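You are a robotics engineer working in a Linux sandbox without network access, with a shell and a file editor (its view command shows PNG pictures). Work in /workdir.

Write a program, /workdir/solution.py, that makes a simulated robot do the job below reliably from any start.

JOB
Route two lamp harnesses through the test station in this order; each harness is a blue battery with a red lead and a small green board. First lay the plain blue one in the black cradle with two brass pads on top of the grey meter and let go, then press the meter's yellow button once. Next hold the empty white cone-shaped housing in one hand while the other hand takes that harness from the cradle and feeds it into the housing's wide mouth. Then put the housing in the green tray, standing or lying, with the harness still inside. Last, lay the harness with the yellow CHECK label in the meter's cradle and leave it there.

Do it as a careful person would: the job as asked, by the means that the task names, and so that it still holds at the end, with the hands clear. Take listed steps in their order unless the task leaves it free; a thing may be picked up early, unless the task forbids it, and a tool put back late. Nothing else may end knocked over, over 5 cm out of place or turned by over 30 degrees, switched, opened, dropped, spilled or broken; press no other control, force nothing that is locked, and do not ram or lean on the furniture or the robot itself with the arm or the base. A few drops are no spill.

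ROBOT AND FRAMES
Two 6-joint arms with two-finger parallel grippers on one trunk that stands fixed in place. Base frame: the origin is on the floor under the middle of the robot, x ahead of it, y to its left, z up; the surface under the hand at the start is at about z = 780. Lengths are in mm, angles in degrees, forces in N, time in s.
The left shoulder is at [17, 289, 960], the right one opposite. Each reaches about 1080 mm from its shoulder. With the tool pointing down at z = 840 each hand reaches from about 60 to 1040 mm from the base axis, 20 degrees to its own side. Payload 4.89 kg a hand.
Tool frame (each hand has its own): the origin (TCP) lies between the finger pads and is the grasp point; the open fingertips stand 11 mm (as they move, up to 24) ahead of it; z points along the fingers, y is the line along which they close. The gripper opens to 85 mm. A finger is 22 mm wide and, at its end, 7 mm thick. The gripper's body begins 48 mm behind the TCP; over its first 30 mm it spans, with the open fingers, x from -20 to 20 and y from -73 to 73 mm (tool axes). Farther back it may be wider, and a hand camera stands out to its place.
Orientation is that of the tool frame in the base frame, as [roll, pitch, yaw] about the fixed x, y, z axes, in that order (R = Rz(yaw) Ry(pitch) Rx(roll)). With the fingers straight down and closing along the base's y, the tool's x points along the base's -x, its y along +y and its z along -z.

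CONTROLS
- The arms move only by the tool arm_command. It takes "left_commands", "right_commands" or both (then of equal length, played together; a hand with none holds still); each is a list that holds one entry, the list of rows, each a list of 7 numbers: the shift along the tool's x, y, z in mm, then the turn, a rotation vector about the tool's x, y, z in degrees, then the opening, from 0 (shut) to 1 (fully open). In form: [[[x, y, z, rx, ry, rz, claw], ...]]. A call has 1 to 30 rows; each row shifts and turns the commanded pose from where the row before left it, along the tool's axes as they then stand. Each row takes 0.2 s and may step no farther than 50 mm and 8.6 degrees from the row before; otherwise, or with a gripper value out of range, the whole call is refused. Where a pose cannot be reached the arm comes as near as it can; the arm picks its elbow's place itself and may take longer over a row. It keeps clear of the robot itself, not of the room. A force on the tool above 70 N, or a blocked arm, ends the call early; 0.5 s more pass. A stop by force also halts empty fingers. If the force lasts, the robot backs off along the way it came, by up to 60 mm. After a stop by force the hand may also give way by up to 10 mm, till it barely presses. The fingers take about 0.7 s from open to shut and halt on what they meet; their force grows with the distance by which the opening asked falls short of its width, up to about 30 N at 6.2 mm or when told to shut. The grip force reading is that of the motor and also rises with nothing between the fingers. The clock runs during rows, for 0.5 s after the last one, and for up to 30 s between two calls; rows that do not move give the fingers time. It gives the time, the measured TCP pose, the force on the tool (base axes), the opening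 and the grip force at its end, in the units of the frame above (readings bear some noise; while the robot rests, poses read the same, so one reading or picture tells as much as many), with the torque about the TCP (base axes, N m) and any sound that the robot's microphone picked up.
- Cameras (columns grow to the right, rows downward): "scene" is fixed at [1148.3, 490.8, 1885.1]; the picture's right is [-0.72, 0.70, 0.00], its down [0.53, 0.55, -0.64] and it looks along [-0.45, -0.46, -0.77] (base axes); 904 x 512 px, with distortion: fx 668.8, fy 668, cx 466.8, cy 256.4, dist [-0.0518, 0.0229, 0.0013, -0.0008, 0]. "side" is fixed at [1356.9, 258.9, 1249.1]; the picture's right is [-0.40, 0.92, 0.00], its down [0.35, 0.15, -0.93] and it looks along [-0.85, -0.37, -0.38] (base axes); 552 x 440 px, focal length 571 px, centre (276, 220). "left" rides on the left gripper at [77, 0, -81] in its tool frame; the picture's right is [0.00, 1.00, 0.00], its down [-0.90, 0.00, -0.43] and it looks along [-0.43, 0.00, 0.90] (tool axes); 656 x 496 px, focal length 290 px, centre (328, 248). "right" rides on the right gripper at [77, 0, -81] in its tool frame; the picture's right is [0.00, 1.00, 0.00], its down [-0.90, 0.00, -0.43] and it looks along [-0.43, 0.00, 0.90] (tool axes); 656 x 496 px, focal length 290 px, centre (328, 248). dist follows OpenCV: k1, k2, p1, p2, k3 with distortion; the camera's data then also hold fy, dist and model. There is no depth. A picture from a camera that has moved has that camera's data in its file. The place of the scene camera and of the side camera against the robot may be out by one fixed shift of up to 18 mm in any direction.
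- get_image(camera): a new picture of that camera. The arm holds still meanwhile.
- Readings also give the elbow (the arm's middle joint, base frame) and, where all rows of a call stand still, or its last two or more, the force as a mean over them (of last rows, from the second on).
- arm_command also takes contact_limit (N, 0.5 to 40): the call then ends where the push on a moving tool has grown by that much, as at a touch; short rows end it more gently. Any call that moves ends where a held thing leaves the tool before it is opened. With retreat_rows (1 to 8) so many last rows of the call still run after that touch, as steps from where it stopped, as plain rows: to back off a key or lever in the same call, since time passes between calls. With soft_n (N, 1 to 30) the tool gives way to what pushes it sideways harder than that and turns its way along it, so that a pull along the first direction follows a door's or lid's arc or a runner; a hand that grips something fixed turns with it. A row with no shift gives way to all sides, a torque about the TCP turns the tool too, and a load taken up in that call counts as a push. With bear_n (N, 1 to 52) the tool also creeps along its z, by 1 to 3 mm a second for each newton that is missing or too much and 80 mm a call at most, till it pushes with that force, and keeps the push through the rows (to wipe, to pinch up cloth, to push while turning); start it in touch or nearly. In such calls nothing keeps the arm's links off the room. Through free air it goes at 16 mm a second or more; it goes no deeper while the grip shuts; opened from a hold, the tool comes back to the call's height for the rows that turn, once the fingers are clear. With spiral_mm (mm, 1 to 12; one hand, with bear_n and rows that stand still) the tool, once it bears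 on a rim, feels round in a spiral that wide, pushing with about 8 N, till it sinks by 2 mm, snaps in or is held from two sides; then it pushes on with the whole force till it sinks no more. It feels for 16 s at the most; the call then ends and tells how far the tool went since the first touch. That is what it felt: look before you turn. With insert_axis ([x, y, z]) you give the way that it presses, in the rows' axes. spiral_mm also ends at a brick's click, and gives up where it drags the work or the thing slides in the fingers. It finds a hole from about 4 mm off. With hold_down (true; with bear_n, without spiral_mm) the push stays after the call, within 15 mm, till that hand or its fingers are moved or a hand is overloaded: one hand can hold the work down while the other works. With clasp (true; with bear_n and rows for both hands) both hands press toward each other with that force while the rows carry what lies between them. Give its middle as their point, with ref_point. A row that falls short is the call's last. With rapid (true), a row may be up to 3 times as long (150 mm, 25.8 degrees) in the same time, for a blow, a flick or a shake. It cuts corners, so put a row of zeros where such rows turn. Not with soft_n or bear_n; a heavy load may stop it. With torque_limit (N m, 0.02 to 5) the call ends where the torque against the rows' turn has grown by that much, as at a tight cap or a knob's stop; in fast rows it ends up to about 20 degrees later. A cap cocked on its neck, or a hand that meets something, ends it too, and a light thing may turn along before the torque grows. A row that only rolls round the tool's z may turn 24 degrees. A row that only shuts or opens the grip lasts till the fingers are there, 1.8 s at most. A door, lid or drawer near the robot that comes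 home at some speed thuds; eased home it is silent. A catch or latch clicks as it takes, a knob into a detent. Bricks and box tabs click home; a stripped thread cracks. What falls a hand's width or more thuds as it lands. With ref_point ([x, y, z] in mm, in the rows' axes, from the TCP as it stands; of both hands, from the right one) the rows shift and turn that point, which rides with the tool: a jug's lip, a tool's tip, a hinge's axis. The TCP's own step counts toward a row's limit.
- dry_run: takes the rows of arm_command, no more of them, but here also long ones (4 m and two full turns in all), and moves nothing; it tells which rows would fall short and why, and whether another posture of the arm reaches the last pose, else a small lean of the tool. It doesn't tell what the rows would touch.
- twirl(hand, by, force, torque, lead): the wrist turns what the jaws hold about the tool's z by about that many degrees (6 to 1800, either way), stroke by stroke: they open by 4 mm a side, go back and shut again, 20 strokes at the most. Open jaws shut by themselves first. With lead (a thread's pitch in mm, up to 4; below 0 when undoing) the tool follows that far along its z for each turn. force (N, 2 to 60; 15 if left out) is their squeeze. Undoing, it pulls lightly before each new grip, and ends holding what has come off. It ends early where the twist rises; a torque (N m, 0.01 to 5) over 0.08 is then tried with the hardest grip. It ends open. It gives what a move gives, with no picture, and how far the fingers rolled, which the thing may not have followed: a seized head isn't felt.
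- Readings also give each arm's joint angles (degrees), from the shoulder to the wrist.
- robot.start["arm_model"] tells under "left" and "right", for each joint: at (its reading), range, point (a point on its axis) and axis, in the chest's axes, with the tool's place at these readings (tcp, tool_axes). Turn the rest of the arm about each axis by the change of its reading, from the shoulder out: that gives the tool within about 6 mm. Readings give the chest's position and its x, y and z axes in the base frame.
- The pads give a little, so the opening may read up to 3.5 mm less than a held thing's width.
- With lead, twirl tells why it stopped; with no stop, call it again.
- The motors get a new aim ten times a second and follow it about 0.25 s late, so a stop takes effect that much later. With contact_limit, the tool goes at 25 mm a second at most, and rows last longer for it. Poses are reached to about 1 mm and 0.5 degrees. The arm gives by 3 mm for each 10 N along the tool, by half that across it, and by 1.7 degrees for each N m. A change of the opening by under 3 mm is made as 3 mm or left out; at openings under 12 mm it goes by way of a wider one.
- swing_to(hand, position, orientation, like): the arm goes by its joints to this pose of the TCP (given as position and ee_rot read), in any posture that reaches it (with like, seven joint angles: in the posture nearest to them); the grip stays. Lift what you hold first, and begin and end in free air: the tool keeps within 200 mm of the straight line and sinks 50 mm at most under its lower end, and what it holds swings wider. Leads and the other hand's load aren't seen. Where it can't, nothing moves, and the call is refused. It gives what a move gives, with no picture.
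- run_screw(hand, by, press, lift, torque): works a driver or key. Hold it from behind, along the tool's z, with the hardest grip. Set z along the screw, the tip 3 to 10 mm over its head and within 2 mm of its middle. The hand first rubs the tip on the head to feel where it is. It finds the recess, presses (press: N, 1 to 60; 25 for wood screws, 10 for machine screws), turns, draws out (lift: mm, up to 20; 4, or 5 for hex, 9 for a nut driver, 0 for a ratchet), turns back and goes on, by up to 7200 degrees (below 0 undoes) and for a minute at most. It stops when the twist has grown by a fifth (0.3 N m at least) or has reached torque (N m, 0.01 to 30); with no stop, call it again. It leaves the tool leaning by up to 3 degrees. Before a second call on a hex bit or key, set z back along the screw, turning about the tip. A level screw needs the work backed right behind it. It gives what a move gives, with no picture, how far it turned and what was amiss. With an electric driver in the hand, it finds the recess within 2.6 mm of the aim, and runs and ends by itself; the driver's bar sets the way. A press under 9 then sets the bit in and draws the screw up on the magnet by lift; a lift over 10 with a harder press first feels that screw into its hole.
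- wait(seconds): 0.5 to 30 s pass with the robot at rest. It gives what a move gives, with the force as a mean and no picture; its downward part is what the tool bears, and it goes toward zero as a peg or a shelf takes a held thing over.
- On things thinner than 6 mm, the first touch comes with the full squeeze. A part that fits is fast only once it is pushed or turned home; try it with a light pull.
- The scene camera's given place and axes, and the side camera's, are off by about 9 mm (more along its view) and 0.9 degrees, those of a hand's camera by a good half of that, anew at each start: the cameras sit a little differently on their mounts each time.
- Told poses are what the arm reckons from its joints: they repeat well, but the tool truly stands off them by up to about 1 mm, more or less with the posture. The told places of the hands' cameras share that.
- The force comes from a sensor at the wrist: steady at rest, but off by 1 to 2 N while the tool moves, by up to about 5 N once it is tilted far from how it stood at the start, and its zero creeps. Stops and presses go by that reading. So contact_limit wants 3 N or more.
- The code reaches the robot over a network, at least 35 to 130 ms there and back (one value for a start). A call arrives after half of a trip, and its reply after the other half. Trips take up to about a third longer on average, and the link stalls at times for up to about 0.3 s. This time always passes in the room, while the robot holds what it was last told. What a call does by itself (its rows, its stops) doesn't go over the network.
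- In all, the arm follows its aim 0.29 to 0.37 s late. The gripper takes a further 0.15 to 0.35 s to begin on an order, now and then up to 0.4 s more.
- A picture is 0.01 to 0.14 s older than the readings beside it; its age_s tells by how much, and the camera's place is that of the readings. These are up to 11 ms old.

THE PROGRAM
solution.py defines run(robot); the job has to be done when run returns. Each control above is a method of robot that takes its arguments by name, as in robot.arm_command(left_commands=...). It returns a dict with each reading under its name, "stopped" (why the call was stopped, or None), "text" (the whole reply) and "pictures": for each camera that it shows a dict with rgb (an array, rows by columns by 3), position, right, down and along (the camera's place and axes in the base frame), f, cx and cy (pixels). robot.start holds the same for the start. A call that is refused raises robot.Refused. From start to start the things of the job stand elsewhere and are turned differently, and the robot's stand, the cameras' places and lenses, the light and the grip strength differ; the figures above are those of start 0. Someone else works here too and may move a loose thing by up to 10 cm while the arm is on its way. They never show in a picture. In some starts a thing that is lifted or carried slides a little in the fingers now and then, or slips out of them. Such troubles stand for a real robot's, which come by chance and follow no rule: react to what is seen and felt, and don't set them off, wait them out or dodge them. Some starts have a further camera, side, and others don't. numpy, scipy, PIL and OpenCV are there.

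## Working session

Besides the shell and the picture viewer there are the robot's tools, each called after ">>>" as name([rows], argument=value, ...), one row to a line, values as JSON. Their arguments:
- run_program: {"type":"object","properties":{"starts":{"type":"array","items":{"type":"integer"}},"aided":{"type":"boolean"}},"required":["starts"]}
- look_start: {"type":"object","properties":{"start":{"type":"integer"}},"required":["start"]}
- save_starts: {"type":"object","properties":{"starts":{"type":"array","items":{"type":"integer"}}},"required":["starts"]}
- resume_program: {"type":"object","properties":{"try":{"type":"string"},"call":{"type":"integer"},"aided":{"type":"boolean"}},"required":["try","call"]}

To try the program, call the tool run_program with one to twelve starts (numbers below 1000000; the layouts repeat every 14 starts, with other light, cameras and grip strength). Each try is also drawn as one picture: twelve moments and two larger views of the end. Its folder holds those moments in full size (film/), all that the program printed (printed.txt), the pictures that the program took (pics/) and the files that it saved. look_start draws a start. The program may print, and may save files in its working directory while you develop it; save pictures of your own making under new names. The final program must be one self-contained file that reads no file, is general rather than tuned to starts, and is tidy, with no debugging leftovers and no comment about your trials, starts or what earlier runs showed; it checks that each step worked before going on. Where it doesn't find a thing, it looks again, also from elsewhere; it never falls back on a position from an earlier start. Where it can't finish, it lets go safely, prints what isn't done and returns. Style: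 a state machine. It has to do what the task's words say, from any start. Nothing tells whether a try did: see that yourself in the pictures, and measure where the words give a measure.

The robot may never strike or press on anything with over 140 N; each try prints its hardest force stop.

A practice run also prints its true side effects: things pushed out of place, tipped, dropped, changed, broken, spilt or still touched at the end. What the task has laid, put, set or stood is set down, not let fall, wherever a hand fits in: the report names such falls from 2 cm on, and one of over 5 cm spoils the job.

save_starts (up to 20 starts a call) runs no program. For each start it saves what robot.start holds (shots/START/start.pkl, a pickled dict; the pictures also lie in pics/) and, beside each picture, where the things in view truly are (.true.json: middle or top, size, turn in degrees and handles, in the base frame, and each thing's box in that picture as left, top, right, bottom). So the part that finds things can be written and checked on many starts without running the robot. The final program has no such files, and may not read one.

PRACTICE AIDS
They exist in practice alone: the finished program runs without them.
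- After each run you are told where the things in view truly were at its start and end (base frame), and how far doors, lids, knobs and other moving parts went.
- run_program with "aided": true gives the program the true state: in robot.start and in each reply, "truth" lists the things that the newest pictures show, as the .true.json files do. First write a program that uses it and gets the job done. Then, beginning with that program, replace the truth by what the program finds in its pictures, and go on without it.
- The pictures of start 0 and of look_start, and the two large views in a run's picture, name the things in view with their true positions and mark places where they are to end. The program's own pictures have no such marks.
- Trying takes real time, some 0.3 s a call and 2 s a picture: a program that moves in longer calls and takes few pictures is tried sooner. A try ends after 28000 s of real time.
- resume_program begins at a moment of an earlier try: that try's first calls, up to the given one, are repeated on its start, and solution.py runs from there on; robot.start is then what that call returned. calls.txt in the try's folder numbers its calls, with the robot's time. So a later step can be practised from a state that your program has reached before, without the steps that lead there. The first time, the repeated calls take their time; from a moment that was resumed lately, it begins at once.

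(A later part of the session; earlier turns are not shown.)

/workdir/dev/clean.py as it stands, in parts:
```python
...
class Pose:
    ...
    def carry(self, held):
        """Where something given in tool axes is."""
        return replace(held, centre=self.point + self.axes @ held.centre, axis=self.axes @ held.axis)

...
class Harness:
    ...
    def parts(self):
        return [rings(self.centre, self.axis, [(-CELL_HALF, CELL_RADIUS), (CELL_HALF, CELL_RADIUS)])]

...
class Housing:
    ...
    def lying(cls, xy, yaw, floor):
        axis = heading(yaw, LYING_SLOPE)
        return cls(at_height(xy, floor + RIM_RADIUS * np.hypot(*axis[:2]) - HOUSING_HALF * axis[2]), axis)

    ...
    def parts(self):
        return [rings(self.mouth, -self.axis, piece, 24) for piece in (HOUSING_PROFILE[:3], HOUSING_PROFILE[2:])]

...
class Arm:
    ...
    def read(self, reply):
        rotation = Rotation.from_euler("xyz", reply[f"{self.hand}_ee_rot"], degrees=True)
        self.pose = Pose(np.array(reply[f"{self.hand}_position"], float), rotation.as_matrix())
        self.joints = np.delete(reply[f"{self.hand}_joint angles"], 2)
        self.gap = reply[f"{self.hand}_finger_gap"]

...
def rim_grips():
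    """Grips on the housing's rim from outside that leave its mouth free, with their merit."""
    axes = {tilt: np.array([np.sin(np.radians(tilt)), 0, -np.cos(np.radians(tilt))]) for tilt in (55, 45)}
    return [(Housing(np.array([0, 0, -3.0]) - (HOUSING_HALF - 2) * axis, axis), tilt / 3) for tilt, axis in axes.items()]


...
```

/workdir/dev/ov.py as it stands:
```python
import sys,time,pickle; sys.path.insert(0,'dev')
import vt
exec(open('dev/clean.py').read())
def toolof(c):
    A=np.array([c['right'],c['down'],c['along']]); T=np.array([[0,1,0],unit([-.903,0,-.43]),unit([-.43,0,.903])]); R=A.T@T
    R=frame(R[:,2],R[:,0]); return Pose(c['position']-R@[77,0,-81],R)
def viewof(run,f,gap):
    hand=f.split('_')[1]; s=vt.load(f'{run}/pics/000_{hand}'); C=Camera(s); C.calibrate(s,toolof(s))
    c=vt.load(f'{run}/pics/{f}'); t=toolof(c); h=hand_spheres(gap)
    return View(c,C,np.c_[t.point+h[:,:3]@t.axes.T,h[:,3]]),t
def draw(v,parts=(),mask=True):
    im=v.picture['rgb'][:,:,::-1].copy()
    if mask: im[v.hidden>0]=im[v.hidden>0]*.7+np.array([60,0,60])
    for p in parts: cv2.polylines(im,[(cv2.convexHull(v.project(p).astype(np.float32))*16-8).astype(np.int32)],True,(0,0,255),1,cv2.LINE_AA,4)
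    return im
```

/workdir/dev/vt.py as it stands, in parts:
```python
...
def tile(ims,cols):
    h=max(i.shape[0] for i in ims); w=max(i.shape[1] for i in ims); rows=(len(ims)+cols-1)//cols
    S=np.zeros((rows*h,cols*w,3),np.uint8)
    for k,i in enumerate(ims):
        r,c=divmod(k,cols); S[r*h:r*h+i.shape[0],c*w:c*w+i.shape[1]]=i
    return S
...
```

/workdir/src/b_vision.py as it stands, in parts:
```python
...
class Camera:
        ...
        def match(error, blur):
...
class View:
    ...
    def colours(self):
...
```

>>> run_program(starts=[109,104,200,201,202,203,204,205], aided=false)

```text
start 109: the program ran to its end; ended at 215 s after 100 calls; force stops 0; side effects: none; picture: runs/014_start109/film.png
truly, at the start (base frame, mm): battery middle [688.0, 100.0, 789.0], turned -90.0 degrees; meter cradle top [955.0, -20.0, 836.0], turned -90.0 degrees; yellow test button middle [882.0, -65.0, 835.0], slid to -0.0 (shut 0.0, open 4.0); empty housing middle [807.0, 118.0, 816.0], turned -25.0 degrees; green pass tray top [462.0, -122.0, 784.0], turned 118.0 degrees; suspect battery middle [688.0, 220.0, 789.0], turned -90.0 degrees; green pass tray middle [462.0, -122.0, 805.0], turned 118.0 degrees; driver board middle [670.0, 77.0, 782.0], turned to -0.0 degrees (shut 0.0, open 170.0); press ram middle [826.0, 704.0, 1079.0], slid to 0.0 (shut 0.0, open 105.0); driver board middle [668.0, 191.0, 782.0], turned to -0.0 degrees (shut 0.0, open 170.0)
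truly, at the end (base frame, mm): battery middle [466.0, -118.0, 799.0], turned 30.0 degrees; meter cradle top [955.0, -20.0, 836.0], turned -90.0 degrees; yellow test button middle [882.0, -65.0, 835.0], slid to -0.0 (shut 0.0, open 4.0); empty housing middle [468.0, -122.0, 806.0], turned -166.0 degrees; green pass tray top [462.0, -122.0, 784.0], turned 118.0 degrees; suspect battery middle [947.0, -21.0, 845.0], turned -15.0 degrees; battery lead middle [941.0, -58.0, 844.0], turned to -0.5 degrees (shut 0.0, open 110.0); battery lead middle [943.0, -67.0, 843.0], turned to -0.5 degrees (shut 0.0, open 110.0); driver board middle [969.0, -47.0, 837.0], turned to -0.1 degrees (shut 0.0, open 170.0); battery lead middle [959.0, -66.0, 841.0], turned to 0.2 degrees (shut 0.0, open 110.0); battery lead middle [952.0, -71.0, 842.0], turned to 0.3 degrees (shut 0.0, open 110.0); tester mains switch middle [873.0, 210.0, 812.0], turned to -24.0 degrees (shut -24.0, open 24.0)
truly, parts that move: yellow test button slides from 0 (shut) to 4 (open) mm: -0 at the start, -0 to 4 on the way, -0 at the end; driver board turns from 0 (shut) to 170 (open) degrees: -0 at the start, -0 to -0 on the way, -0 at the end; press ram slides from 0 (shut) to 105 (open) mm: 0 at the start, 0 to 0 on the way, 0 at the end; driver board turns from 0 (shut) to 170 (open) degrees: -0 at the start, -0 to -0 on the way, -0 at the end; tester mains switch turns from -24 (shut) to 24 (open) degrees: -24 at the start, -24 to -24 on the way, -24 at the end; battery lead turns from 0 (shut) to 110 (open) degrees: 0.2 at the start, 0.2 to 0.2 on the way, 0.2 at the end; red air valve lever turns from 0 (shut) to 90 (open) degrees: 0 at the start, 0 to 0 on the way, 0 at the end; battery lead turns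 from 0 (shut) to 110 (open) degrees: -0 at the start, -0 to -0 on the way, -0 at the end
The job is done.

start 104: the program ran to its end; ended at 309 s after 147 calls; force stops 0; side effects: none; picture: runs/014_start104/film.png
truly, at the start (base frame, mm): battery middle [688.0, 150.0, 789.0], turned -90.0 degrees; meter cradle top [955.0, 30.0, 836.0], turned -90.0 degrees; yellow test button middle [882.0, -15.0, 835.0], slid to -0.0 (shut 0.0, open 4.0); empty housing middle [868.0, 182.0, 816.0], turned 123.0 degrees; green pass tray top [743.0, -207.0, 784.0], turned -85.0 degrees; suspect battery middle [688.0, 270.0, 789.0], turned -90.0 degrees; driver board middle [668.0, 241.0, 782.0], turned to -0.0 degrees (shut 0.0, open 170.0); green pass tray middle [743.0, -207.0, 805.0], turned -85.0 degrees; tester mains switch middle [873.0, 260.0, 812.0], turned to -24.0 degrees (shut -24.0, open 24.0); driver board middle [670.0, 127.0, 782.0], turned to -0.0 degrees (shut 0.0, open 170.0); press ram middle [826.0, 754.0, 1079.0], slid to 0.0 (shut 0.0, open 105.0); red air valve lever middle [955.0, 520.0, 885.0], turned to 0.0 degrees (shut 0.0, open 90.0)
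truly, at the end (base frame, mm): battery middle [702.0, -260.0, 798.0], turned 99.0 degrees; meter cradle top [955.0, 30.0, 836.0], turned -90.0 degrees; yellow test button middle [882.0, -15.0, 835.0], slid to -0.0 (shut 0.0, open 4.0); empty housing middle [714.0, -258.0, 806.0], turned -93.0 degrees; green pass tray top [740.0, -216.0, 784.0], turned -82.0 degrees; suspect battery middle [946.0, 30.0, 845.0], turned -19.0 degrees; battery lead middle [937.0, -7.0, 844.0], turned to -0.2 degrees (shut 0.0, open 110.0); battery lead middle [939.0, -15.0, 843.0], turned to -0.1 degrees (shut 0.0, open 110.0); driver board middle [966.0, 2.0, 837.0], turned to -0.0 degrees (shut 0.0, open 170.0); battery lead middle [955.0, -16.0, 840.0], turned to 0.4 degrees (shut 0.0, open 110.0); battery lead middle [947.0, -20.0, 841.0], turned to 0.1 degrees (shut 0.0, open 110.0); tester mains switch middle [873.0, 260.0, 812.0], turned to -24.0 degrees (shut -24.0, open 24.0); green pass tray middle [740.0, -216.0, 805.0], turned -82.0 degrees; press ram middle [826.0, 754.0, 1079.0], slid to 0.0 (shut 0.0, open 105.0); driver board middle [682.0, -246.0, 801.0], turned to -23.5 degrees (shut 0.0, open 170.0)
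truly, parts that move: yellow test button slides from 0 (shut) to 4 (open) mm: -0 at the start, -0 to 4 on the way, -0 at the end; driver board turns from 0 (shut) to 170 (open) degrees: -0 at the start, -0 to -0 on the way, -0 at the end; tester mains switch turns from -24 (shut) to 24 (open) degrees: -24 at the start, -24 to -24 on the way, -24 at the end; driver board turns from 0 (shut) to 170 (open) degrees: -0 at the start, -0 to -0 on the way, -0 at the end; press ram slides from 0 (shut) to 105 (open) mm: 0 at the start, 0 to 0 on the way, 0 at the end; red air valve lever turns from 0 (shut) to 90 (open) degrees: 0 at the start, 0 to 0 on the way, 0 at the end; battery lead turns from 0 (shut) to 110 (open) degrees: -0 at the start, -0 to -0 on the way, -0 at the end; battery lead turns from 0 (shut) to 110 (open) degrees: 0.2 at the start, 0.2 to 0.2 on the way, 0.2 at the end
STOW: no way to set the housing down
STOW: no way to set the housing down
The job is done.

start 200: the program ran to its end; ended at 224 s after 103 calls; force stops 0; side effects: none; picture: runs/014_start200/film.png
truly, at the start (base frame, mm): battery middle [738.0, 150.0, 789.0], turned -90.0 degrees; meter cradle top [1005.0, 30.0, 836.0], turned -90.0 degrees; yellow test button middle [932.0, -15.0, 835.0], slid to -0.0 (shut 0.0, open 4.0); empty housing middle [761.0, -229.0, 816.0], turned -5.0 degrees; green pass tray top [447.0, -159.0, 784.0], turned -179.0 degrees; suspect battery middle [738.0, 270.0, 789.0], turned -90.0 degrees; green pass tray middle [447.0, -159.0, 805.0], turned -179.0 degrees; driver board middle [718.0, 241.0, 782.0], turned to -0.0 degrees (shut 0.0, open 170.0); driver board middle [720.0, 127.0, 782.0], turned to -0.0 degrees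 (shut 0.0, open 170.0)
truly, at the end (base frame, mm): battery middle [439.0, -156.0, 798.0], turned 90.0 degrees; meter cradle top [1005.0, 30.0, 836.0], turned -90.0 degrees; yellow test button middle [932.0, -15.0, 835.0], slid to -0.0 (shut 0.0, open 4.0); empty housing middle [450.0, -157.0, 806.0], turned -98.0 degrees; green pass tray top [447.0, -159.0, 784.0], turned -179.0 degrees; suspect battery middle [1004.0, 28.0, 845.0], turned -40.0 degrees; battery lead middle [983.0, -2.0, 844.0], turned to 0.2 degrees (shut 0.0, open 110.0); driver board middle [1013.0, -5.0, 837.0], turned to -0.0 degrees (shut 0.0, open 170.0); tester mains switch middle [923.0, 260.0, 812.0], turned to -24.0 degrees (shut -24.0, open 24.0)
truly, parts that move: yellow test button slides from 0 (shut) to 4 (open) mm: -0 at the start, -0 to 4 on the way, -0 at the end; driver board turns from 0 (shut) to 170 (open) degrees: -0 at the start, -0 to -0 on the way, -0 at the end; driver board turns from 0 (shut) to 170 (open) degrees: -0 at the start, -0 to -0 on the way, -0 at the end; tester mains switch turns from -24 (shut) to 24 (open) degrees: -24 at the start, -24 to -24 on the way, -24 at the end; battery lead turns from 0 (shut) to 110 (open) degrees: 0.2 at the start, 0 to 0.3 on the way, 0.2 at the end; battery lead turns from 0 (shut) to 110 (open) degrees: -0 at the start, -0 to -0 on the way, -0 at the end; battery lead turns from 0 (shut) to 110 (open) degrees: 0.2 at the start, 0.2 to 0.2 on the way, 0.2 at the end; battery lead turns from 0 (shut) to 110 (open) degrees: -0 at the start, -0 to -0 on the way, -0 at the end
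The job is done.

start 201: the program ran to its end; ended at 214 s after 99 calls; force stops 0; side effects: none; picture: runs/014_start201/film.png
truly, at the start (base frame, mm): battery middle [638.0, 150.0, 789.0], turned -90.0 degrees; meter cradle top [905.0, 30.0, 836.0], turned -90.0 degrees; yellow test button middle [832.0, -15.0, 835.0], slid to -0.0 (shut 0.0, open 4.0); empty housing middle [717.0, 65.0, 816.0], turned 163.0 degrees; green pass tray top [445.0, -184.0, 784.0], turned 44.0 degrees; suspect battery middle [638.0, 270.0, 789.0], turned -90.0 degrees; driver board middle [618.0, 241.0, 782.0], turned to -0.0 degrees (shut 0.0, open 170.0); driver board middle [620.0, 127.0, 782.0], turned to -0.0 degrees (shut 0.0, open 170.0); green pass tray middle [445.0, -184.0, 805.0], turned 44.0 degrees; tester mains switch middle [823.0, 260.0, 812.0], turned to -24.0 degrees (shut -24.0, open 24.0)
truly, at the end (base frame, mm): battery middle [449.0, -175.0, 798.0], turned -40.0 degrees; meter cradle top [905.0, 30.0, 836.0], turned -90.0 degrees; yellow test button middle [832.0, -15.0, 835.0], slid to -0.0 (shut 0.0, open 4.0); empty housing middle [446.0, -182.0, 806.0], turned 131.0 degrees; green pass tray top [445.0, -184.0, 784.0], turned 44.0 degrees; suspect battery middle [896.0, 29.0, 845.0], turned -15.0 degrees; battery lead middle [890.0, -8.0, 844.0], turned to -0.1 degrees (shut 0.0, open 110.0); battery lead middle [892.0, -17.0, 843.0], turned to -0.2 degrees (shut 0.0, open 110.0); driver board middle [918.0, 3.0, 837.0], turned to -0.1 degrees (shut 0.0, open 170.0); battery lead middle [908.0, -16.0, 840.0], turned to -0.1 degrees (shut 0.0, open 110.0); battery lead middle [901.0, -20.0, 842.0], turned to 0.3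 degrees (shut 0.0, open 110.0); tester mains switch middle [823.0, 260.0, 812.0], turned to -24.0 degrees (shut -24.0, open 24.0); red air valve lever middle [905.0, 520.0, 885.0], turned to 0.0 degrees (shut 0.0, open 90.0)
truly, parts that move: yellow test button slides from 0 (shut) to 4 (open) mm: -0 at the start, -0 to 4 on the way, -0 at the end; driver board turns from 0 (shut) to 170 (open) degrees: -0 at the start, -0 to -0 on the way, -0 at the end; driver board turns from 0 (shut) to 170 (open) degrees: -0 at the start, -0 to -0 on the way, -0 at the end; tester mains switch turns from -24 (shut) to 24 (open) degrees: -24 at the start, -24 to -24 on the way, -24 at the end; battery lead turns from 0 (shut) to 110 (open) degrees: -0 at the start, -0 to -0 on the way, -0 at the end; battery lead turns from 0 (shut) to 110 (open) degrees: 0.2 at the start, 0.2 to 0.2 on the way, 0.2 at the end; battery lead turns from 0 (shut) to 110 (open) degrees: -0 at the start, -0 to -0 on the way, -0 at the end; battery lead turns from 0 (shut) to 110 (open) degrees: -0 at the start, -0 to -0 on the way, -0 at the end
The job is done.

start 202: the program ran to its end; ended at 233 s after 104 calls; force stops 0; side effects: none; picture: runs/014_start202/film.png
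truly, at the start (base frame, mm): battery middle [688.0, 150.0, 789.0], turned -90.0 degrees; meter cradle top [955.0, 30.0, 836.0], turned -90.0 degrees; yellow test button middle [882.0, -15.0, 835.0], slid to -0.0 (shut 0.0, open 4.0); empty housing middle [868.0, 182.0, 816.0], turned 123.0 degrees; green pass tray top [743.0, -207.0, 784.0], turned -85.0 degrees; suspect battery middle [688.0, 270.0, 789.0], turned -90.0 degrees; driver board middle [668.0, 241.0, 782.0], turned to -0.0 degrees (shut 0.0, open 170.0); green pass tray middle [743.0, -207.0, 805.0], turned -85.0 degrees; driver board middle [670.0, 127.0, 782.0], turned to -0.0 degrees (shut 0.0, open 170.0); tester mains switch middle [873.0, 260.0, 812.0], turned to -24.0 degrees (shut -24.0, open 24.0); sprung thread contact middle [950.0, 306.0, 871.0], slid to -0.0 (shut 0.0, open 4.0)
truly, at the end (base frame, mm): battery middle [734.0, -205.0, 798.0], turned 90.0 degrees; meter cradle top [955.0, 30.0, 836.0], turned -90.0 degrees; yellow test button middle [882.0, -15.0, 835.0], slid to -0.0 (shut 0.0, open 4.0); empty housing middle [740.0, -204.0, 806.0], turned -98.0 degrees; green pass tray top [743.0, -207.0, 784.0], turned -85.0 degrees; suspect battery middle [947.0, 30.0, 845.0], turned -25.0 degrees; battery lead middle [935.0, -5.0, 844.0], turned to 0.1 degrees (shut 0.0, open 110.0); battery lead middle [936.0, -14.0, 843.0], turned to -0.5 degrees (shut 0.0, open 110.0); driver board middle [965.0, 1.0, 837.0], turned to -0.0 degrees (shut 0.0, open 170.0); battery lead middle [952.0, -16.0, 841.0], turned to 0.2 degrees (shut 0.0, open 110.0); battery lead middle [943.0, -19.0, 842.0], turned to 0.1 degrees (shut 0.0, open 110.0); tester mains switch middle [873.0, 260.0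, 812.0], turned to -24.0 degrees (shut -24.0, open 24.0); sprung thread contact middle [950.0, 306.0, 871.0], slid to -0.0 (shut 0.0, open 4.0); green pass tray middle [743.0, -207.0, 805.0], turned -85.0 degrees; driver board middle [716.0, -188.0, 802.0], turned to -17.7 degrees (shut 0.0, open 170.0)
truly, parts that move: yellow test button slides from 0 (shut) to 4 (open) mm: -0 at the start, -0 to 3.1 on the way, -0 at the end; driver board turns from 0 (shut) to 170 (open) degrees: -0 at the start, -0 to -0 on the way, -0 at the end; driver board turns from 0 (shut) to 170 (open) degrees: -0 at the start, -0 to -0 on the way, -0 at the end; tester mains switch turns from -24 (shut) to 24 (open) degrees: -24 at the start, -24 to -24 on the way, -24 at the end; sprung thread contact slides from 0 (shut) to 4 (open) mm: -0 at the start, -0 to -0 on the way, -0 at the end; battery lead turns from 0 (shut) to 110 (open) degrees: -0 at the start, -0.1 to -0 on the way, -0.1 at the end; battery lead turns from 0 (shut) to 110 (open) degrees: 0.2 at the start, 0.2 to 0.2 on the way, 0.2 at the end; battery lead turns from 0 (shut) to 110 (open) degrees: -0 at the start, -0 to -0 on the way, -0 at the end
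The job is done.

start 203: the program ran to its end; ended at 248 s after 118 calls; force stops 0; side effects: none; picture: runs/014_start203/film.png
truly, at the start (base frame, mm): battery middle [638.0, 100.0, 789.0], turned -90.0 degrees; meter cradle top [905.0, -20.0, 836.0], turned -90.0 degrees; yellow test button middle [832.0, -65.0, 835.0], slid to -0.0 (shut 0.0, open 4.0); empty housing middle [661.0, -186.0, 816.0], turned -140.0 degrees; green pass tray top [416.0, -8.0, 784.0], turned 161.0 degrees; suspect battery middle [638.0, 220.0, 789.0], turned -90.0 degrees; driver board middle [618.0, 191.0, 782.0], turned to -0.0 degrees (shut 0.0, open 170.0); driver board middle [620.0, 77.0, 782.0], turned to -0.0 degrees (shut 0.0, open 170.0); green pass tray middle [416.0, -8.0, 805.0], turned 161.0 degrees; tester mains switch middle [823.0, 210.0, 812.0], turned to -24.0 degrees (shut -24.0, open 24.0)
truly, at the end (base frame, mm): battery middle [414.0, -1.0, 798.0], turned 75.0 degrees; meter cradle top [905.0, -20.0, 836.0], turned -90.0 degrees; yellow test button middle [832.0, -65.0, 835.0], slid to -0.0 (shut 0.0, open 4.0); empty housing middle [418.0, -1.0, 806.0], turned 88.0 degrees; green pass tray top [416.0, -8.0, 784.0], turned 161.0 degrees; suspect battery middle [896.0, -20.0, 845.0], turned -16.0 degrees; battery lead middle [901.0, -69.0, 842.0], turned to 0.7 degrees (shut 0.0, open 110.0); driver board middle [918.0, -46.0, 838.0], turned to 0.2 degrees (shut 0.0, open 170.0); tester mains switch middle [823.0, 210.0, 812.0], turned to -24.0 degrees (shut -24.0, open 24.0); press ram middle [776.0, 704.0, 1079.0], slid to 0.0 (shut 0.0, open 105.0); thin nylon block middle [706.0, 722.0, 840.0], turned -78.0 degrees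; red air valve lever middle [905.0, 470.0, 885.0], turned to 0.0 degrees (shut 0.0, open 90.0); air hose middle [834.0, 734.0, 913.0]
truly, parts that move: yellow test button slides from 0 (shut) to 4 (open) mm: -0 at the start, -0 to 4 on the way, -0 at the end; driver board turns from 0 (shut) to 170 (open) degrees: -0 at the start, -0 to -0 on the way, -0 at the end; driver board turns from 0 (shut) to 170 (open) degrees: -0 at the start, -0.3 to -0 on the way, -0.3 at the end; tester mains switch turns from -24 (shut) to 24 (open) degrees: -24 at the start, -24 to -24 on the way, -24 at the end; battery lead turns from 0 (shut) to 110 (open) degrees: -0 at the start, -0 to 0.7 on the way, 0.7 at the end; battery lead turns from 0 (shut) to 110 (open) degrees: -0 at the start, -0 to -0 on the way, 0 at the end; battery lead turns from 0 (shut) to 110 (open) degrees: 0.2 at the start, 0.1 to 0.2 on the way, 0.1 at the end; battery lead turns from 0 (shut) to 110 (open) degrees: -0 at the start, -0.2 to -0 on the way, -0.2 at the end
The job is done.

start 204: the program ran to its end; ended at 239 s after 116 calls; force stops 0; side effects: none; picture: runs/014_start204/film.png
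truly, at the start (base frame, mm): battery middle [738.0, 100.0, 789.0], turned -90.0 degrees; meter cradle top [1005.0, -20.0, 836.0], turned -90.0 degrees; yellow test button middle [932.0, -65.0, 835.0], slid to -0.0 (shut 0.0, open 4.0); empty housing middle [969.0, -158.0, 816.0], turned 72.0 degrees; green pass tray top [504.0, -63.0, 784.0], turned 25.0 degrees; suspect battery middle [738.0, 220.0, 789.0], turned -90.0 degrees; green pass tray middle [504.0, -63.0, 805.0], turned 25.0 degrees; driver board middle [718.0, 191.0, 782.0], turned to -0.0 degrees (shut 0.0, open 170.0); driver board middle [720.0, 77.0, 782.0], turned to -0.0 degrees (shut 0.0, open 170.0)
truly, at the end (base frame, mm): battery middle [496.0, -61.0, 798.0], turned 119.0 degrees; meter cradle top [1005.0, -20.0, 836.0], turned -90.0 degrees; yellow test button middle [932.0, -65.0, 835.0], slid to -0.0 (shut 0.0, open 4.0); empty housing middle [501.0, -59.0, 806.0], turned -15.0 degrees; green pass tray top [504.0, -63.0, 784.0], turned 25.0 degrees; suspect battery middle [1003.0, -20.0, 845.0], turned -45.0 degrees; battery lead middle [979.0, -48.0, 844.0], turned to 1.0 degrees (shut 0.0, open 110.0); driver board middle [1009.0, -53.0, 837.0], turned to -0.0 degrees (shut 0.0, open 170.0); battery lead middle [992.0, -65.0, 840.0], turned to -0.1 degrees (shut 0.0, open 110.0); battery lead middle [983.0, -65.0, 841.0], turned to 0.0 degrees (shut 0.0, open 110.0); tester mains switch middle [923.0, 210.0, 812.0], turned to -24.0 degrees (shut -24.0, open 24.0)
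truly, parts that move: yellow test button slides from 0 (shut) to 4 (open) mm: -0 at the start, -0 to 4 on the way, -0 at the end; driver board turns from 0 (shut) to 170 (open) degrees: -0 at the start, -0 to -0 on the way, -0 at the end; driver board turns from 0 (shut) to 170 (open) degrees: -0 at the start, -0 to -0 on the way, -0 at the end; tester mains switch turns from -24 (shut) to 24 (open) degrees: -24 at the start, -24 to -24 on the way, -24 at the end; battery lead turns from 0 (shut) to 110 (open) degrees: -0 at the start, -0 to -0 on the way, -0 at the end; battery lead turns from 0 (shut) to 110 (open) degrees: 0.2 at the start, 0.2 to 0.2 on the way, 0.2 at the end; battery lead turns from 0 (shut) to 110 (open) degrees: -0 at the start, -0 to 0.4 on the way, 0.4 at the end; battery lead turns from 0 (shut) to 110 (open) degrees: -0 at the start, -0 to -0 on the way, -0 at the end
The job is done.

start 205: the program ran to its end; ended at 207 s after 97 calls; force stops 0; side effects: none; picture: runs/014_start205/film.png
truly, at the start (base frame, mm): battery middle [688.0, 150.0, 789.0], turned -90.0 degrees; meter cradle top [955.0, 30.0, 836.0], turned -90.0 degrees; yellow test button middle [882.0, -15.0, 835.0], slid to -0.0 (shut 0.0, open 4.0); empty housing middle [718.0, -59.0, 816.0], turned 34.0 degrees; green pass tray top [409.0, -114.0, 784.0], turned 15.0 degrees; suspect battery middle [688.0, 270.0, 789.0], turned -90.0 degrees; driver board middle [668.0, 241.0, 782.0], turned to -0.0 degrees (shut 0.0, open 170.0); driver board middle [670.0, 127.0, 782.0], turned to -0.0 degrees (shut 0.0, open 170.0); green pass tray middle [409.0, -114.0, 805.0], turned 15.0 degrees
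truly, at the end (base frame, mm): battery middle [413.0, -109.0, 798.0], turned 102.0 degrees; meter cradle top [955.0, 30.0, 836.0], turned -90.0 degrees; yellow test button middle [882.0, -15.0, 835.0], slid to -0.0 (shut 0.0, open 4.0); empty housing middle [417.0, -110.0, 806.0], turned -70.0 degrees; green pass tray top [409.0, -114.0, 784.0], turned 15.0 degrees; suspect battery middle [948.0, 29.0, 845.0], turned -25.0 degrees; battery lead middle [936.0, -6.0, 844.0], turned to -0.2 degrees (shut 0.0, open 110.0); driver board middle [966.0, -1.0, 837.0], turned to -0.0 degrees (shut 0.0, open 170.0); battery lead middle [937.0, -15.0, 843.0], turned to 0.2 degrees (shut 0.0, open 110.0); battery lead middle [953.0, -18.0, 840.0], turned to 0.7 degrees (shut 0.0, open 110.0); battery lead middle [945.0, -21.0, 841.0], turned to 0.2 degrees (shut 0.0, open 110.0); tester mains switch middle [873.0, 260.0, 812.0], turned to -24.0 degrees (shut -24.0, open 24.0); sprung thread contact middle [950.0, 306.0, 871.0], slid to -0.0 (shut 0.0, open 4.0); press ram middle [826.0, 754.0, 1079.0], slid to 0.0 (shut 0.0, open 105.0); hand brush middle [1350.0, 200.0, 1059.0], turned -82.0 degrees
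truly, parts that move: yellow test button slides from 0 (shut) to 4 (open) mm: -0 at the start, -0 to 4 on the way, -0 at the end; driver board turns from 0 (shut) to 170 (open) degrees: -0 at the start, -0 to -0 on the way, -0 at the end; driver board turns from 0 (shut) to 170 (open) degrees: -0 at the start, -0 to -0 on the way, -0 at the end; tester mains switch turns from -24 (shut) to 24 (open) degrees: -24 at the start, -24 to -24 on the way, -24 at the end; sprung thread contact slides from 0 (shut) to 4 (open) mm: -0 at the start, -0 to -0 on the way, -0 at the end; battery lead turns from 0 (shut) to 110 (open) degrees: 0.2 at the start, 0.2 to 0.2 on the way, 0.2 at the end; battery lead turns from 0 (shut) to 110 (open) degrees: -0 at the start, -0 to -0 on the way, -0 at the end; battery lead turns from 0 (shut) to 110 (open) degrees: -0 at the start, -0 to -0 on the way, -0 at the end
LAY_SUSPECT: no way to set the suspect down
LAY_SUSPECT: no way to set the suspect down
LAY_SUSPECT: no way to set the suspect down
LAY_SUSPECT: no way to set the suspect down
LAY_SUSPECT: no way to set the suspect down
LAY_SUSPECT: no way to set the suspect down
LAY_SUSPECT: no way to set the suspect down
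LAY_SUSPECT: no way to set the suspect down
LAY_SUSPECT: no way to set the suspect down
GIVE_UP: no way to set the suspect down
Not done: laying the CHECK harness in the cradle
```

```bash
cd /workdir; sed -n '/^PICK_SUSPECT/,/^RECOVER/p' runs/014_start205/log.txt | cut -c1-200 | head -24; echo =====; sed -n '/^STOW/,/^PICK_SUS/p' runs/014_start104/log.txt | grep -v '^ look' | cut -c1-170 | head -70; grep -o "tester [0-9.]* [^;]*" runs/014_start104/log.txt
```

```text
PICK_SUSPECT
  at right [688.9 267.2 876.6] az-2 q [  47.   63.   51.  147.  122. -140.]
 look 84 right
    tray 0.00 --; housing 0.00 --; suspect 0.93 [689.2 268.5 789. ] az0 el0 s1 w37
  grip right 32.0 31.5 0.1
  feel right {'contact_limit': 6.0} at [692.  268.7 817.8] goal [692.2 268.5 817.6] F [-0.5  2.4 -1.7] None [] 177.3
  feel right {'contact_limit': 3.0} at [691.5 268.4 804.3] goal [692.2 268.5 797.6] F [ 0.   2.8 -0.3] stopped in row 12 (right hand): the force on the tool change [] 180.3
  grip right 0.0 18.4 22.8
LAY_SUSPECT
  at right [950.2  32.7 931.3] az65 q [ 11.  66.  35. 132.  55. 136.]
 look 94 right
    held suspect [-13.2   0.    9.7] -> [-11.6   0.    6.7] turn 6.5 gap 18.4
    tray 0.00 --; housing 0.00 --
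!! Setback('no way to set the suspect down')
RECOVER
=====
STOW
  at left [ 710.  -207.3  885.9] az-0 q [ 39.  58.  46. 119. 102.  37.]
    held NONE housing
    tray 0.70 [ 709.6 -173.8] 94; suspect 0.00 --
    tray there 0.68
  at left [ 679.1 -173.8  884.3] az-0 q [ 38.  51.  60. 125. 101.  37.]
    held NONE housing
    tray 0.59 --; suspect 0.00 --
    tray there 0.44
  at right [ 655.3 -158.9 1011.7] az-15 q [  15.   17.   94.  124.   97. -151.]
    tray 1.00 [ 744.7 -208.4] 4
  at left [ 744.2 -178.   885. ] az-90 q [ 28.  60.  42. 110.  74. -60.]
    held housing [-26.1   0.   18.3] -> [-26.7   0.   14.9] turn 0.0 gap 62.5
    tray 0.77 [ 780.7 -244. ] 94; suspect 0.00 --
  at left [ 772.9 -215.2  882.7] az-75 q [ 30.  68.  27. 108.  77. -43.]
    held housing [-26.7   0.   14.9] -> [-26.7   0.   14.9] turn 0.0 gap 62.5
    tray 0.66 [ 741.3 -211.2] 7; suspect 0.00 --
!! Setback('no way to set the housing down')
RECOVER
STOW
  at left [ 741.1 -181.5  882.1] az-90 q [ 29.  60.  42. 111.  74. -60.]
    held housing [-26.7   0.   14.9] -> [-26.7   0.   14.9] turn 0.0 gap 62.5
    tray 0.80 [ 779.7 -244.8] 95; suspect 0.00 --
    tray there 0.76
  at left [ 771.8 -215.7  882.1] az-75 q [ 30.  68.  28. 109.  77. -43.]
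    held housing [-26.7   0.   14.9] -> [-26.7   0.   14.9] turn 0.0 gap 62.5
    tray 0.51 --; suspect 0.00 --
    tray there 0.54
  at right [ 731.2 -216.9 1013. ] az-30 q [   9.   24.   84.  120.  100. -142.]
    tray 1.00 [ 744.6 -208. ] 4
  at left [ 743.  -177.8  880.9] az-90 q [ 28.  60.  42. 111.  74. -61.]
    held housing [-26.7   0.   14.9] -> [-26.7   0.   14.9] turn 0.0 gap 62.0
    tray 0.77 [ 716.  -246.7] 95; suspect 0.00 --
  at left [ 686.4 -247.3  882.2] az-0 q [ 42.  61.  40. 116. 102.  40.]
    held NONE housing
    tray 0.78 [ 747.4 -207.2] 5; suspect 0.00 --
!! Setback('no way to set the housing down')
RECOVER
STOW
  at left [ 746.9 -177.3  882.4] az-90 q [ 28.  60.  41. 110.  74. -60.]
    held housing [-26.7   0.   14.9] -> [-24.9   0.   17. ] turn 0.0 gap 62.0
    tray 0.77 [ 710.7 -248.9] 94; suspect 0.00 --
    tray there 0.76
  at left [ 682.3 -248.5  883.4] az-0 q [ 42.  61.  41. 116. 103.  40.]
    held NONE housing
    tray 0.55 --; suspect 0.00 --
    tray there 0.38
  at right [ 661.7 -221.2 1011.4] az-30 q [  10.   16.   96.  123.  100. -141.]
    tray 1.00 [ 744.5 -209.4] 4
  at left [ 744.4 -180.9  886. ] az-90 q [ 28.  60.  42. 111.  74. -60.]
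    held housing [-24.9   0.   17. ] -> [-24.9   0.   17. ] turn 0.0 gap 62.0
    tray 0.76 [ 711.4 -248.5] 94; suspect 0.00 --
  at left [ 682.4 -248.2  884.9] az-0 q [ 42.  60.  41. 116. 102.  40.]
    held housing [-24.9   0.   17. ] -> [-21.6   0.   13.4] turn 0.0 gap 62.0
    tray 0.48 --; suspect 0.00 --
  feel left {'contact_limit': 6.0} at [ 686.6 -248.3  825.5] goal [ 686.7 -248.5  824.1] F [-0.6  0.8  2. ] None [] 239.2
  feel left {'contact_limit': 3.0} at [ 686.8 -248.4  814.2] goal [ 686.7 -248.5  804.1] F [-0.3  0.1  1.7] stopped in row 10 (left hand): the force on the tool changed [
    housing 0.43 --
  at left [ 697.8 -193.6 1011.9] az-75 q [ 32.  51.  38. 100.  80. 138.]
    housing 0.41 --
    housing 0.62 [ 700.4 -246.   806.3] az-179 el16
    blue in 0.202
PICK_SUSPECT
tester 0.55 --
tester 0.44 --
tester 0.28 --
tester 0.37 --
tester 0.75 [948.7 296.6] 90
```

```bash
cd /workdir; cat > dev/pic.py <<'E'
import sys,glob,os,cv2
sys.path.insert(0,'dev'); import vt
def picof(run,look):
    pics=[p for p in sorted(glob.glob(run+'/pics/*.png')) if not os.path.basename(p).startswith('000')]
    looks=[int(l.split()[1]) for l in open(run+'/log.txt') if l.startswith(' look')]
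    return pics[looks.index(look)]
if __name__=='__main__':
    cols=int(sys.argv[1]); sc=float(sys.argv[2]); ims=[]
    for a in sys.argv[3:]:
        if not a.isdigit(): run='runs/'+a; continue
        p=picof(run,int(a)); print(a,p); ims.append(cv2.resize(cv2.imread(p),None,fx=sc,fy=sc,interpolation=cv2.INTER_AREA))
    cv2.imwrite('v/a.png',vt.tile(ims,cols))
E
L=$(sed -n '/^STOW/,/^PICK_SUS/p' runs/014_start104/log.txt | grep '^ look' | awk '{print $2}' | tr '\n' ' '); echo $L; set -- $L; python dev/pic.py 3 0.8 014_start104 $1 $4 ${16} ${17} ${18} 014_start205 94
```

```text
75 77 81 84 86 89 91 94 97 100 103 105 108 111 114 121 123 124
75 runs/014_start104/pics/096_left.png
84 runs/014_start104/pics/107_left.png
121 runs/014_start104/pics/149_left.png
123 runs/014_start104/pics/151_left.png
124 runs/014_start104/pics/152_scene.png
94 runs/014_start205/pics/119_right.png
```

View /workdir/v/a.png

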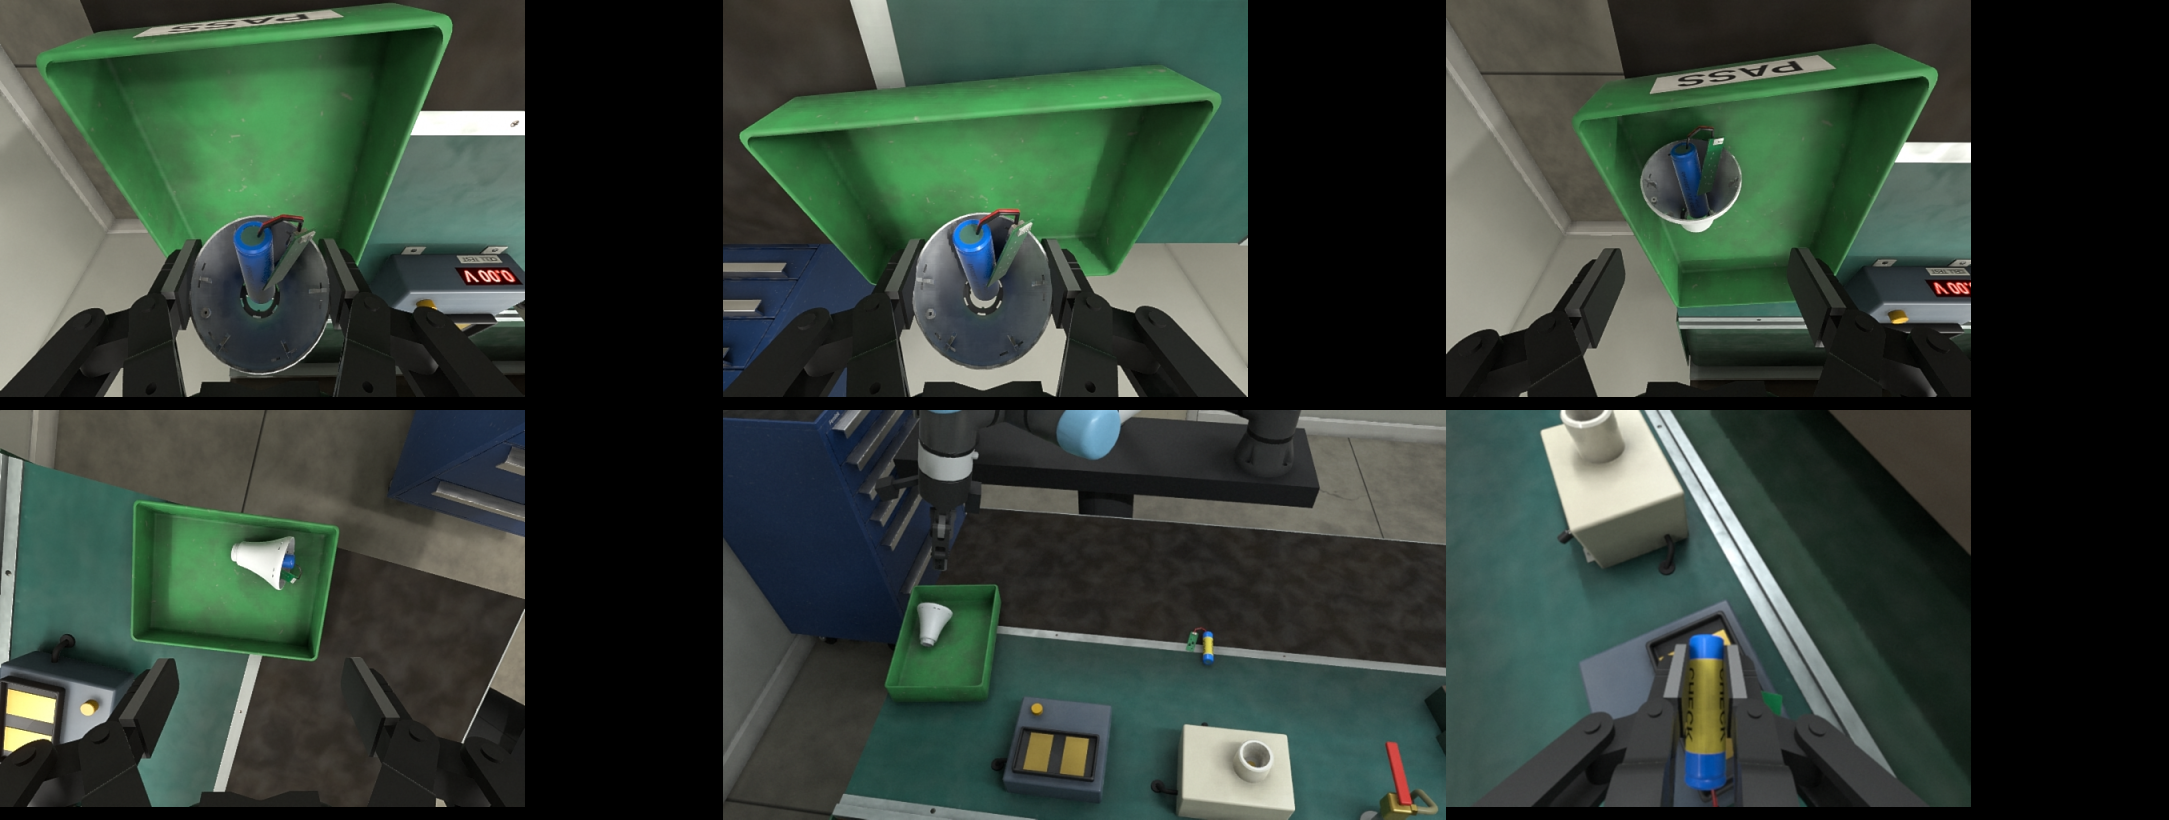

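```bash
cd /workdir; for r in runs/014_*; do echo $r $(grep "    held" $r/log.txt | python -c "
import sys,re
for l in sys.stdin:
    m=re.match(r'\s+held (\w+) \[(.*?)\] -> \[(.*?)\] turn (\S+)',l)
    if not m: print('NONE'); continue
    a,b=[[float(x) for x in m[k].split()] for k in(2,3)]
    if a!=b: print(f'{m[1][0]}({b[0]-a[0]:.0f},{b[2]-a[2]:.0f},{m[4]})')
") '|' $(sed -n '/^STOW/,/^PICK_SUS/p' $r/log.txt | grep -E "^    housing|blue in|tray there" | cut -c1-22); done | cut -c1-250
cat > /tmp/t.py <<'E'
exec(open('dev/ov.py').read())
sys.argv=['']; import pic
ims=[]
for run,look,gap,H,box in [('runs/014_start104',123,85,Housing.lying((714,-258),180,4),(100,300,240,440)),('runs/014_start104',121,85,Housing.lying((714,-258),180,4),(130,330,200,400)),('runs/014_start104',75,62,None,(260,490,210,440))]:
    f=pic.picof(run,look); v,t=viewof(run,f.split('/')[-1][:-4],gap)
    if H is None: H=t.carry(rim_grips()[0][0])
    rgb=cv2.GaussianBlur(v.picture["rgb"].astype(np.float32),(0,0),.7)*v.camera.gains
    red,blue=(np.log((rgb[...,k]+4)/(rgb[...,1]+4)) for k in(0,2))
    g=lambda m:np.dstack([np.clip(m,0,1)*255]*3).astype(np.uint8)
    for x in (draw(v,H.parts(),False),g(v.colours['white']),g(red+.5),g(blue+.5),g(rgb[...,1]/255)):
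        ims.append(cv2.resize(x[box[0]:box[1],box[2]:box[3]],(300,300)))
cv2.imwrite('v/a.png',vt.tile(ims,5))
E
python /tmp/t.py
```

```text
runs/014_start104 p(0,-2,0.6) h(1,1,0.0) h(1,1,0.0) p(2,-3,0.3) NONE NONE h(-1,-3,0.0) NONE h(2,2,0.0) NONE h(3,-4,0.0) | tray there 0.68 tray there 0.44 tray there 0.76 tray there 0.54 tray there 0.76 tray there 0.38 housing 0.43 -- housing 0.41 -- 
runs/014_start109 h(2,0,0.0) h(-2,-3,0.0) | tray there 1.0 housing 0.27 -- housing 0.71 [ 468 blue in 0.454
runs/014_start200 h(0,0,0.0) NONE | tray there 0.97 housing 0.42 -- housing 0.46 [ 447 blue in 0.457
runs/014_start201 p(-2,-1,1.2) | tray there 0.95 housing 0.95 [ 444 blue in 0.492
runs/014_start202 h(0,-0,0.0) h(0,2,0.0) p(1,-2,0.9) h(-2,-1,0.0) | tray there 0.96 housing 0.31 -- housing 0.48 [ 737 blue in 0.475
runs/014_start203 h(2,0,0.0) h(-2,0,0.0) s(-1,-1,-0.6) | tray there 1.0 housing 0.92 [418. blue in 0.447
runs/014_start204 h(1,2,0.0) h(-1,-1,0.0) h(-2,-1,0.0) | tray there 0.96 housing 0.82 [501. blue in 0.448
runs/014_start205 p(1,-1,0.8) h(2,-0,0.0) NONE s(2,-3,6.5) | tray there 0.96 housing 0.32 -- housing 0.68 [ 416 blue in 0.399
```

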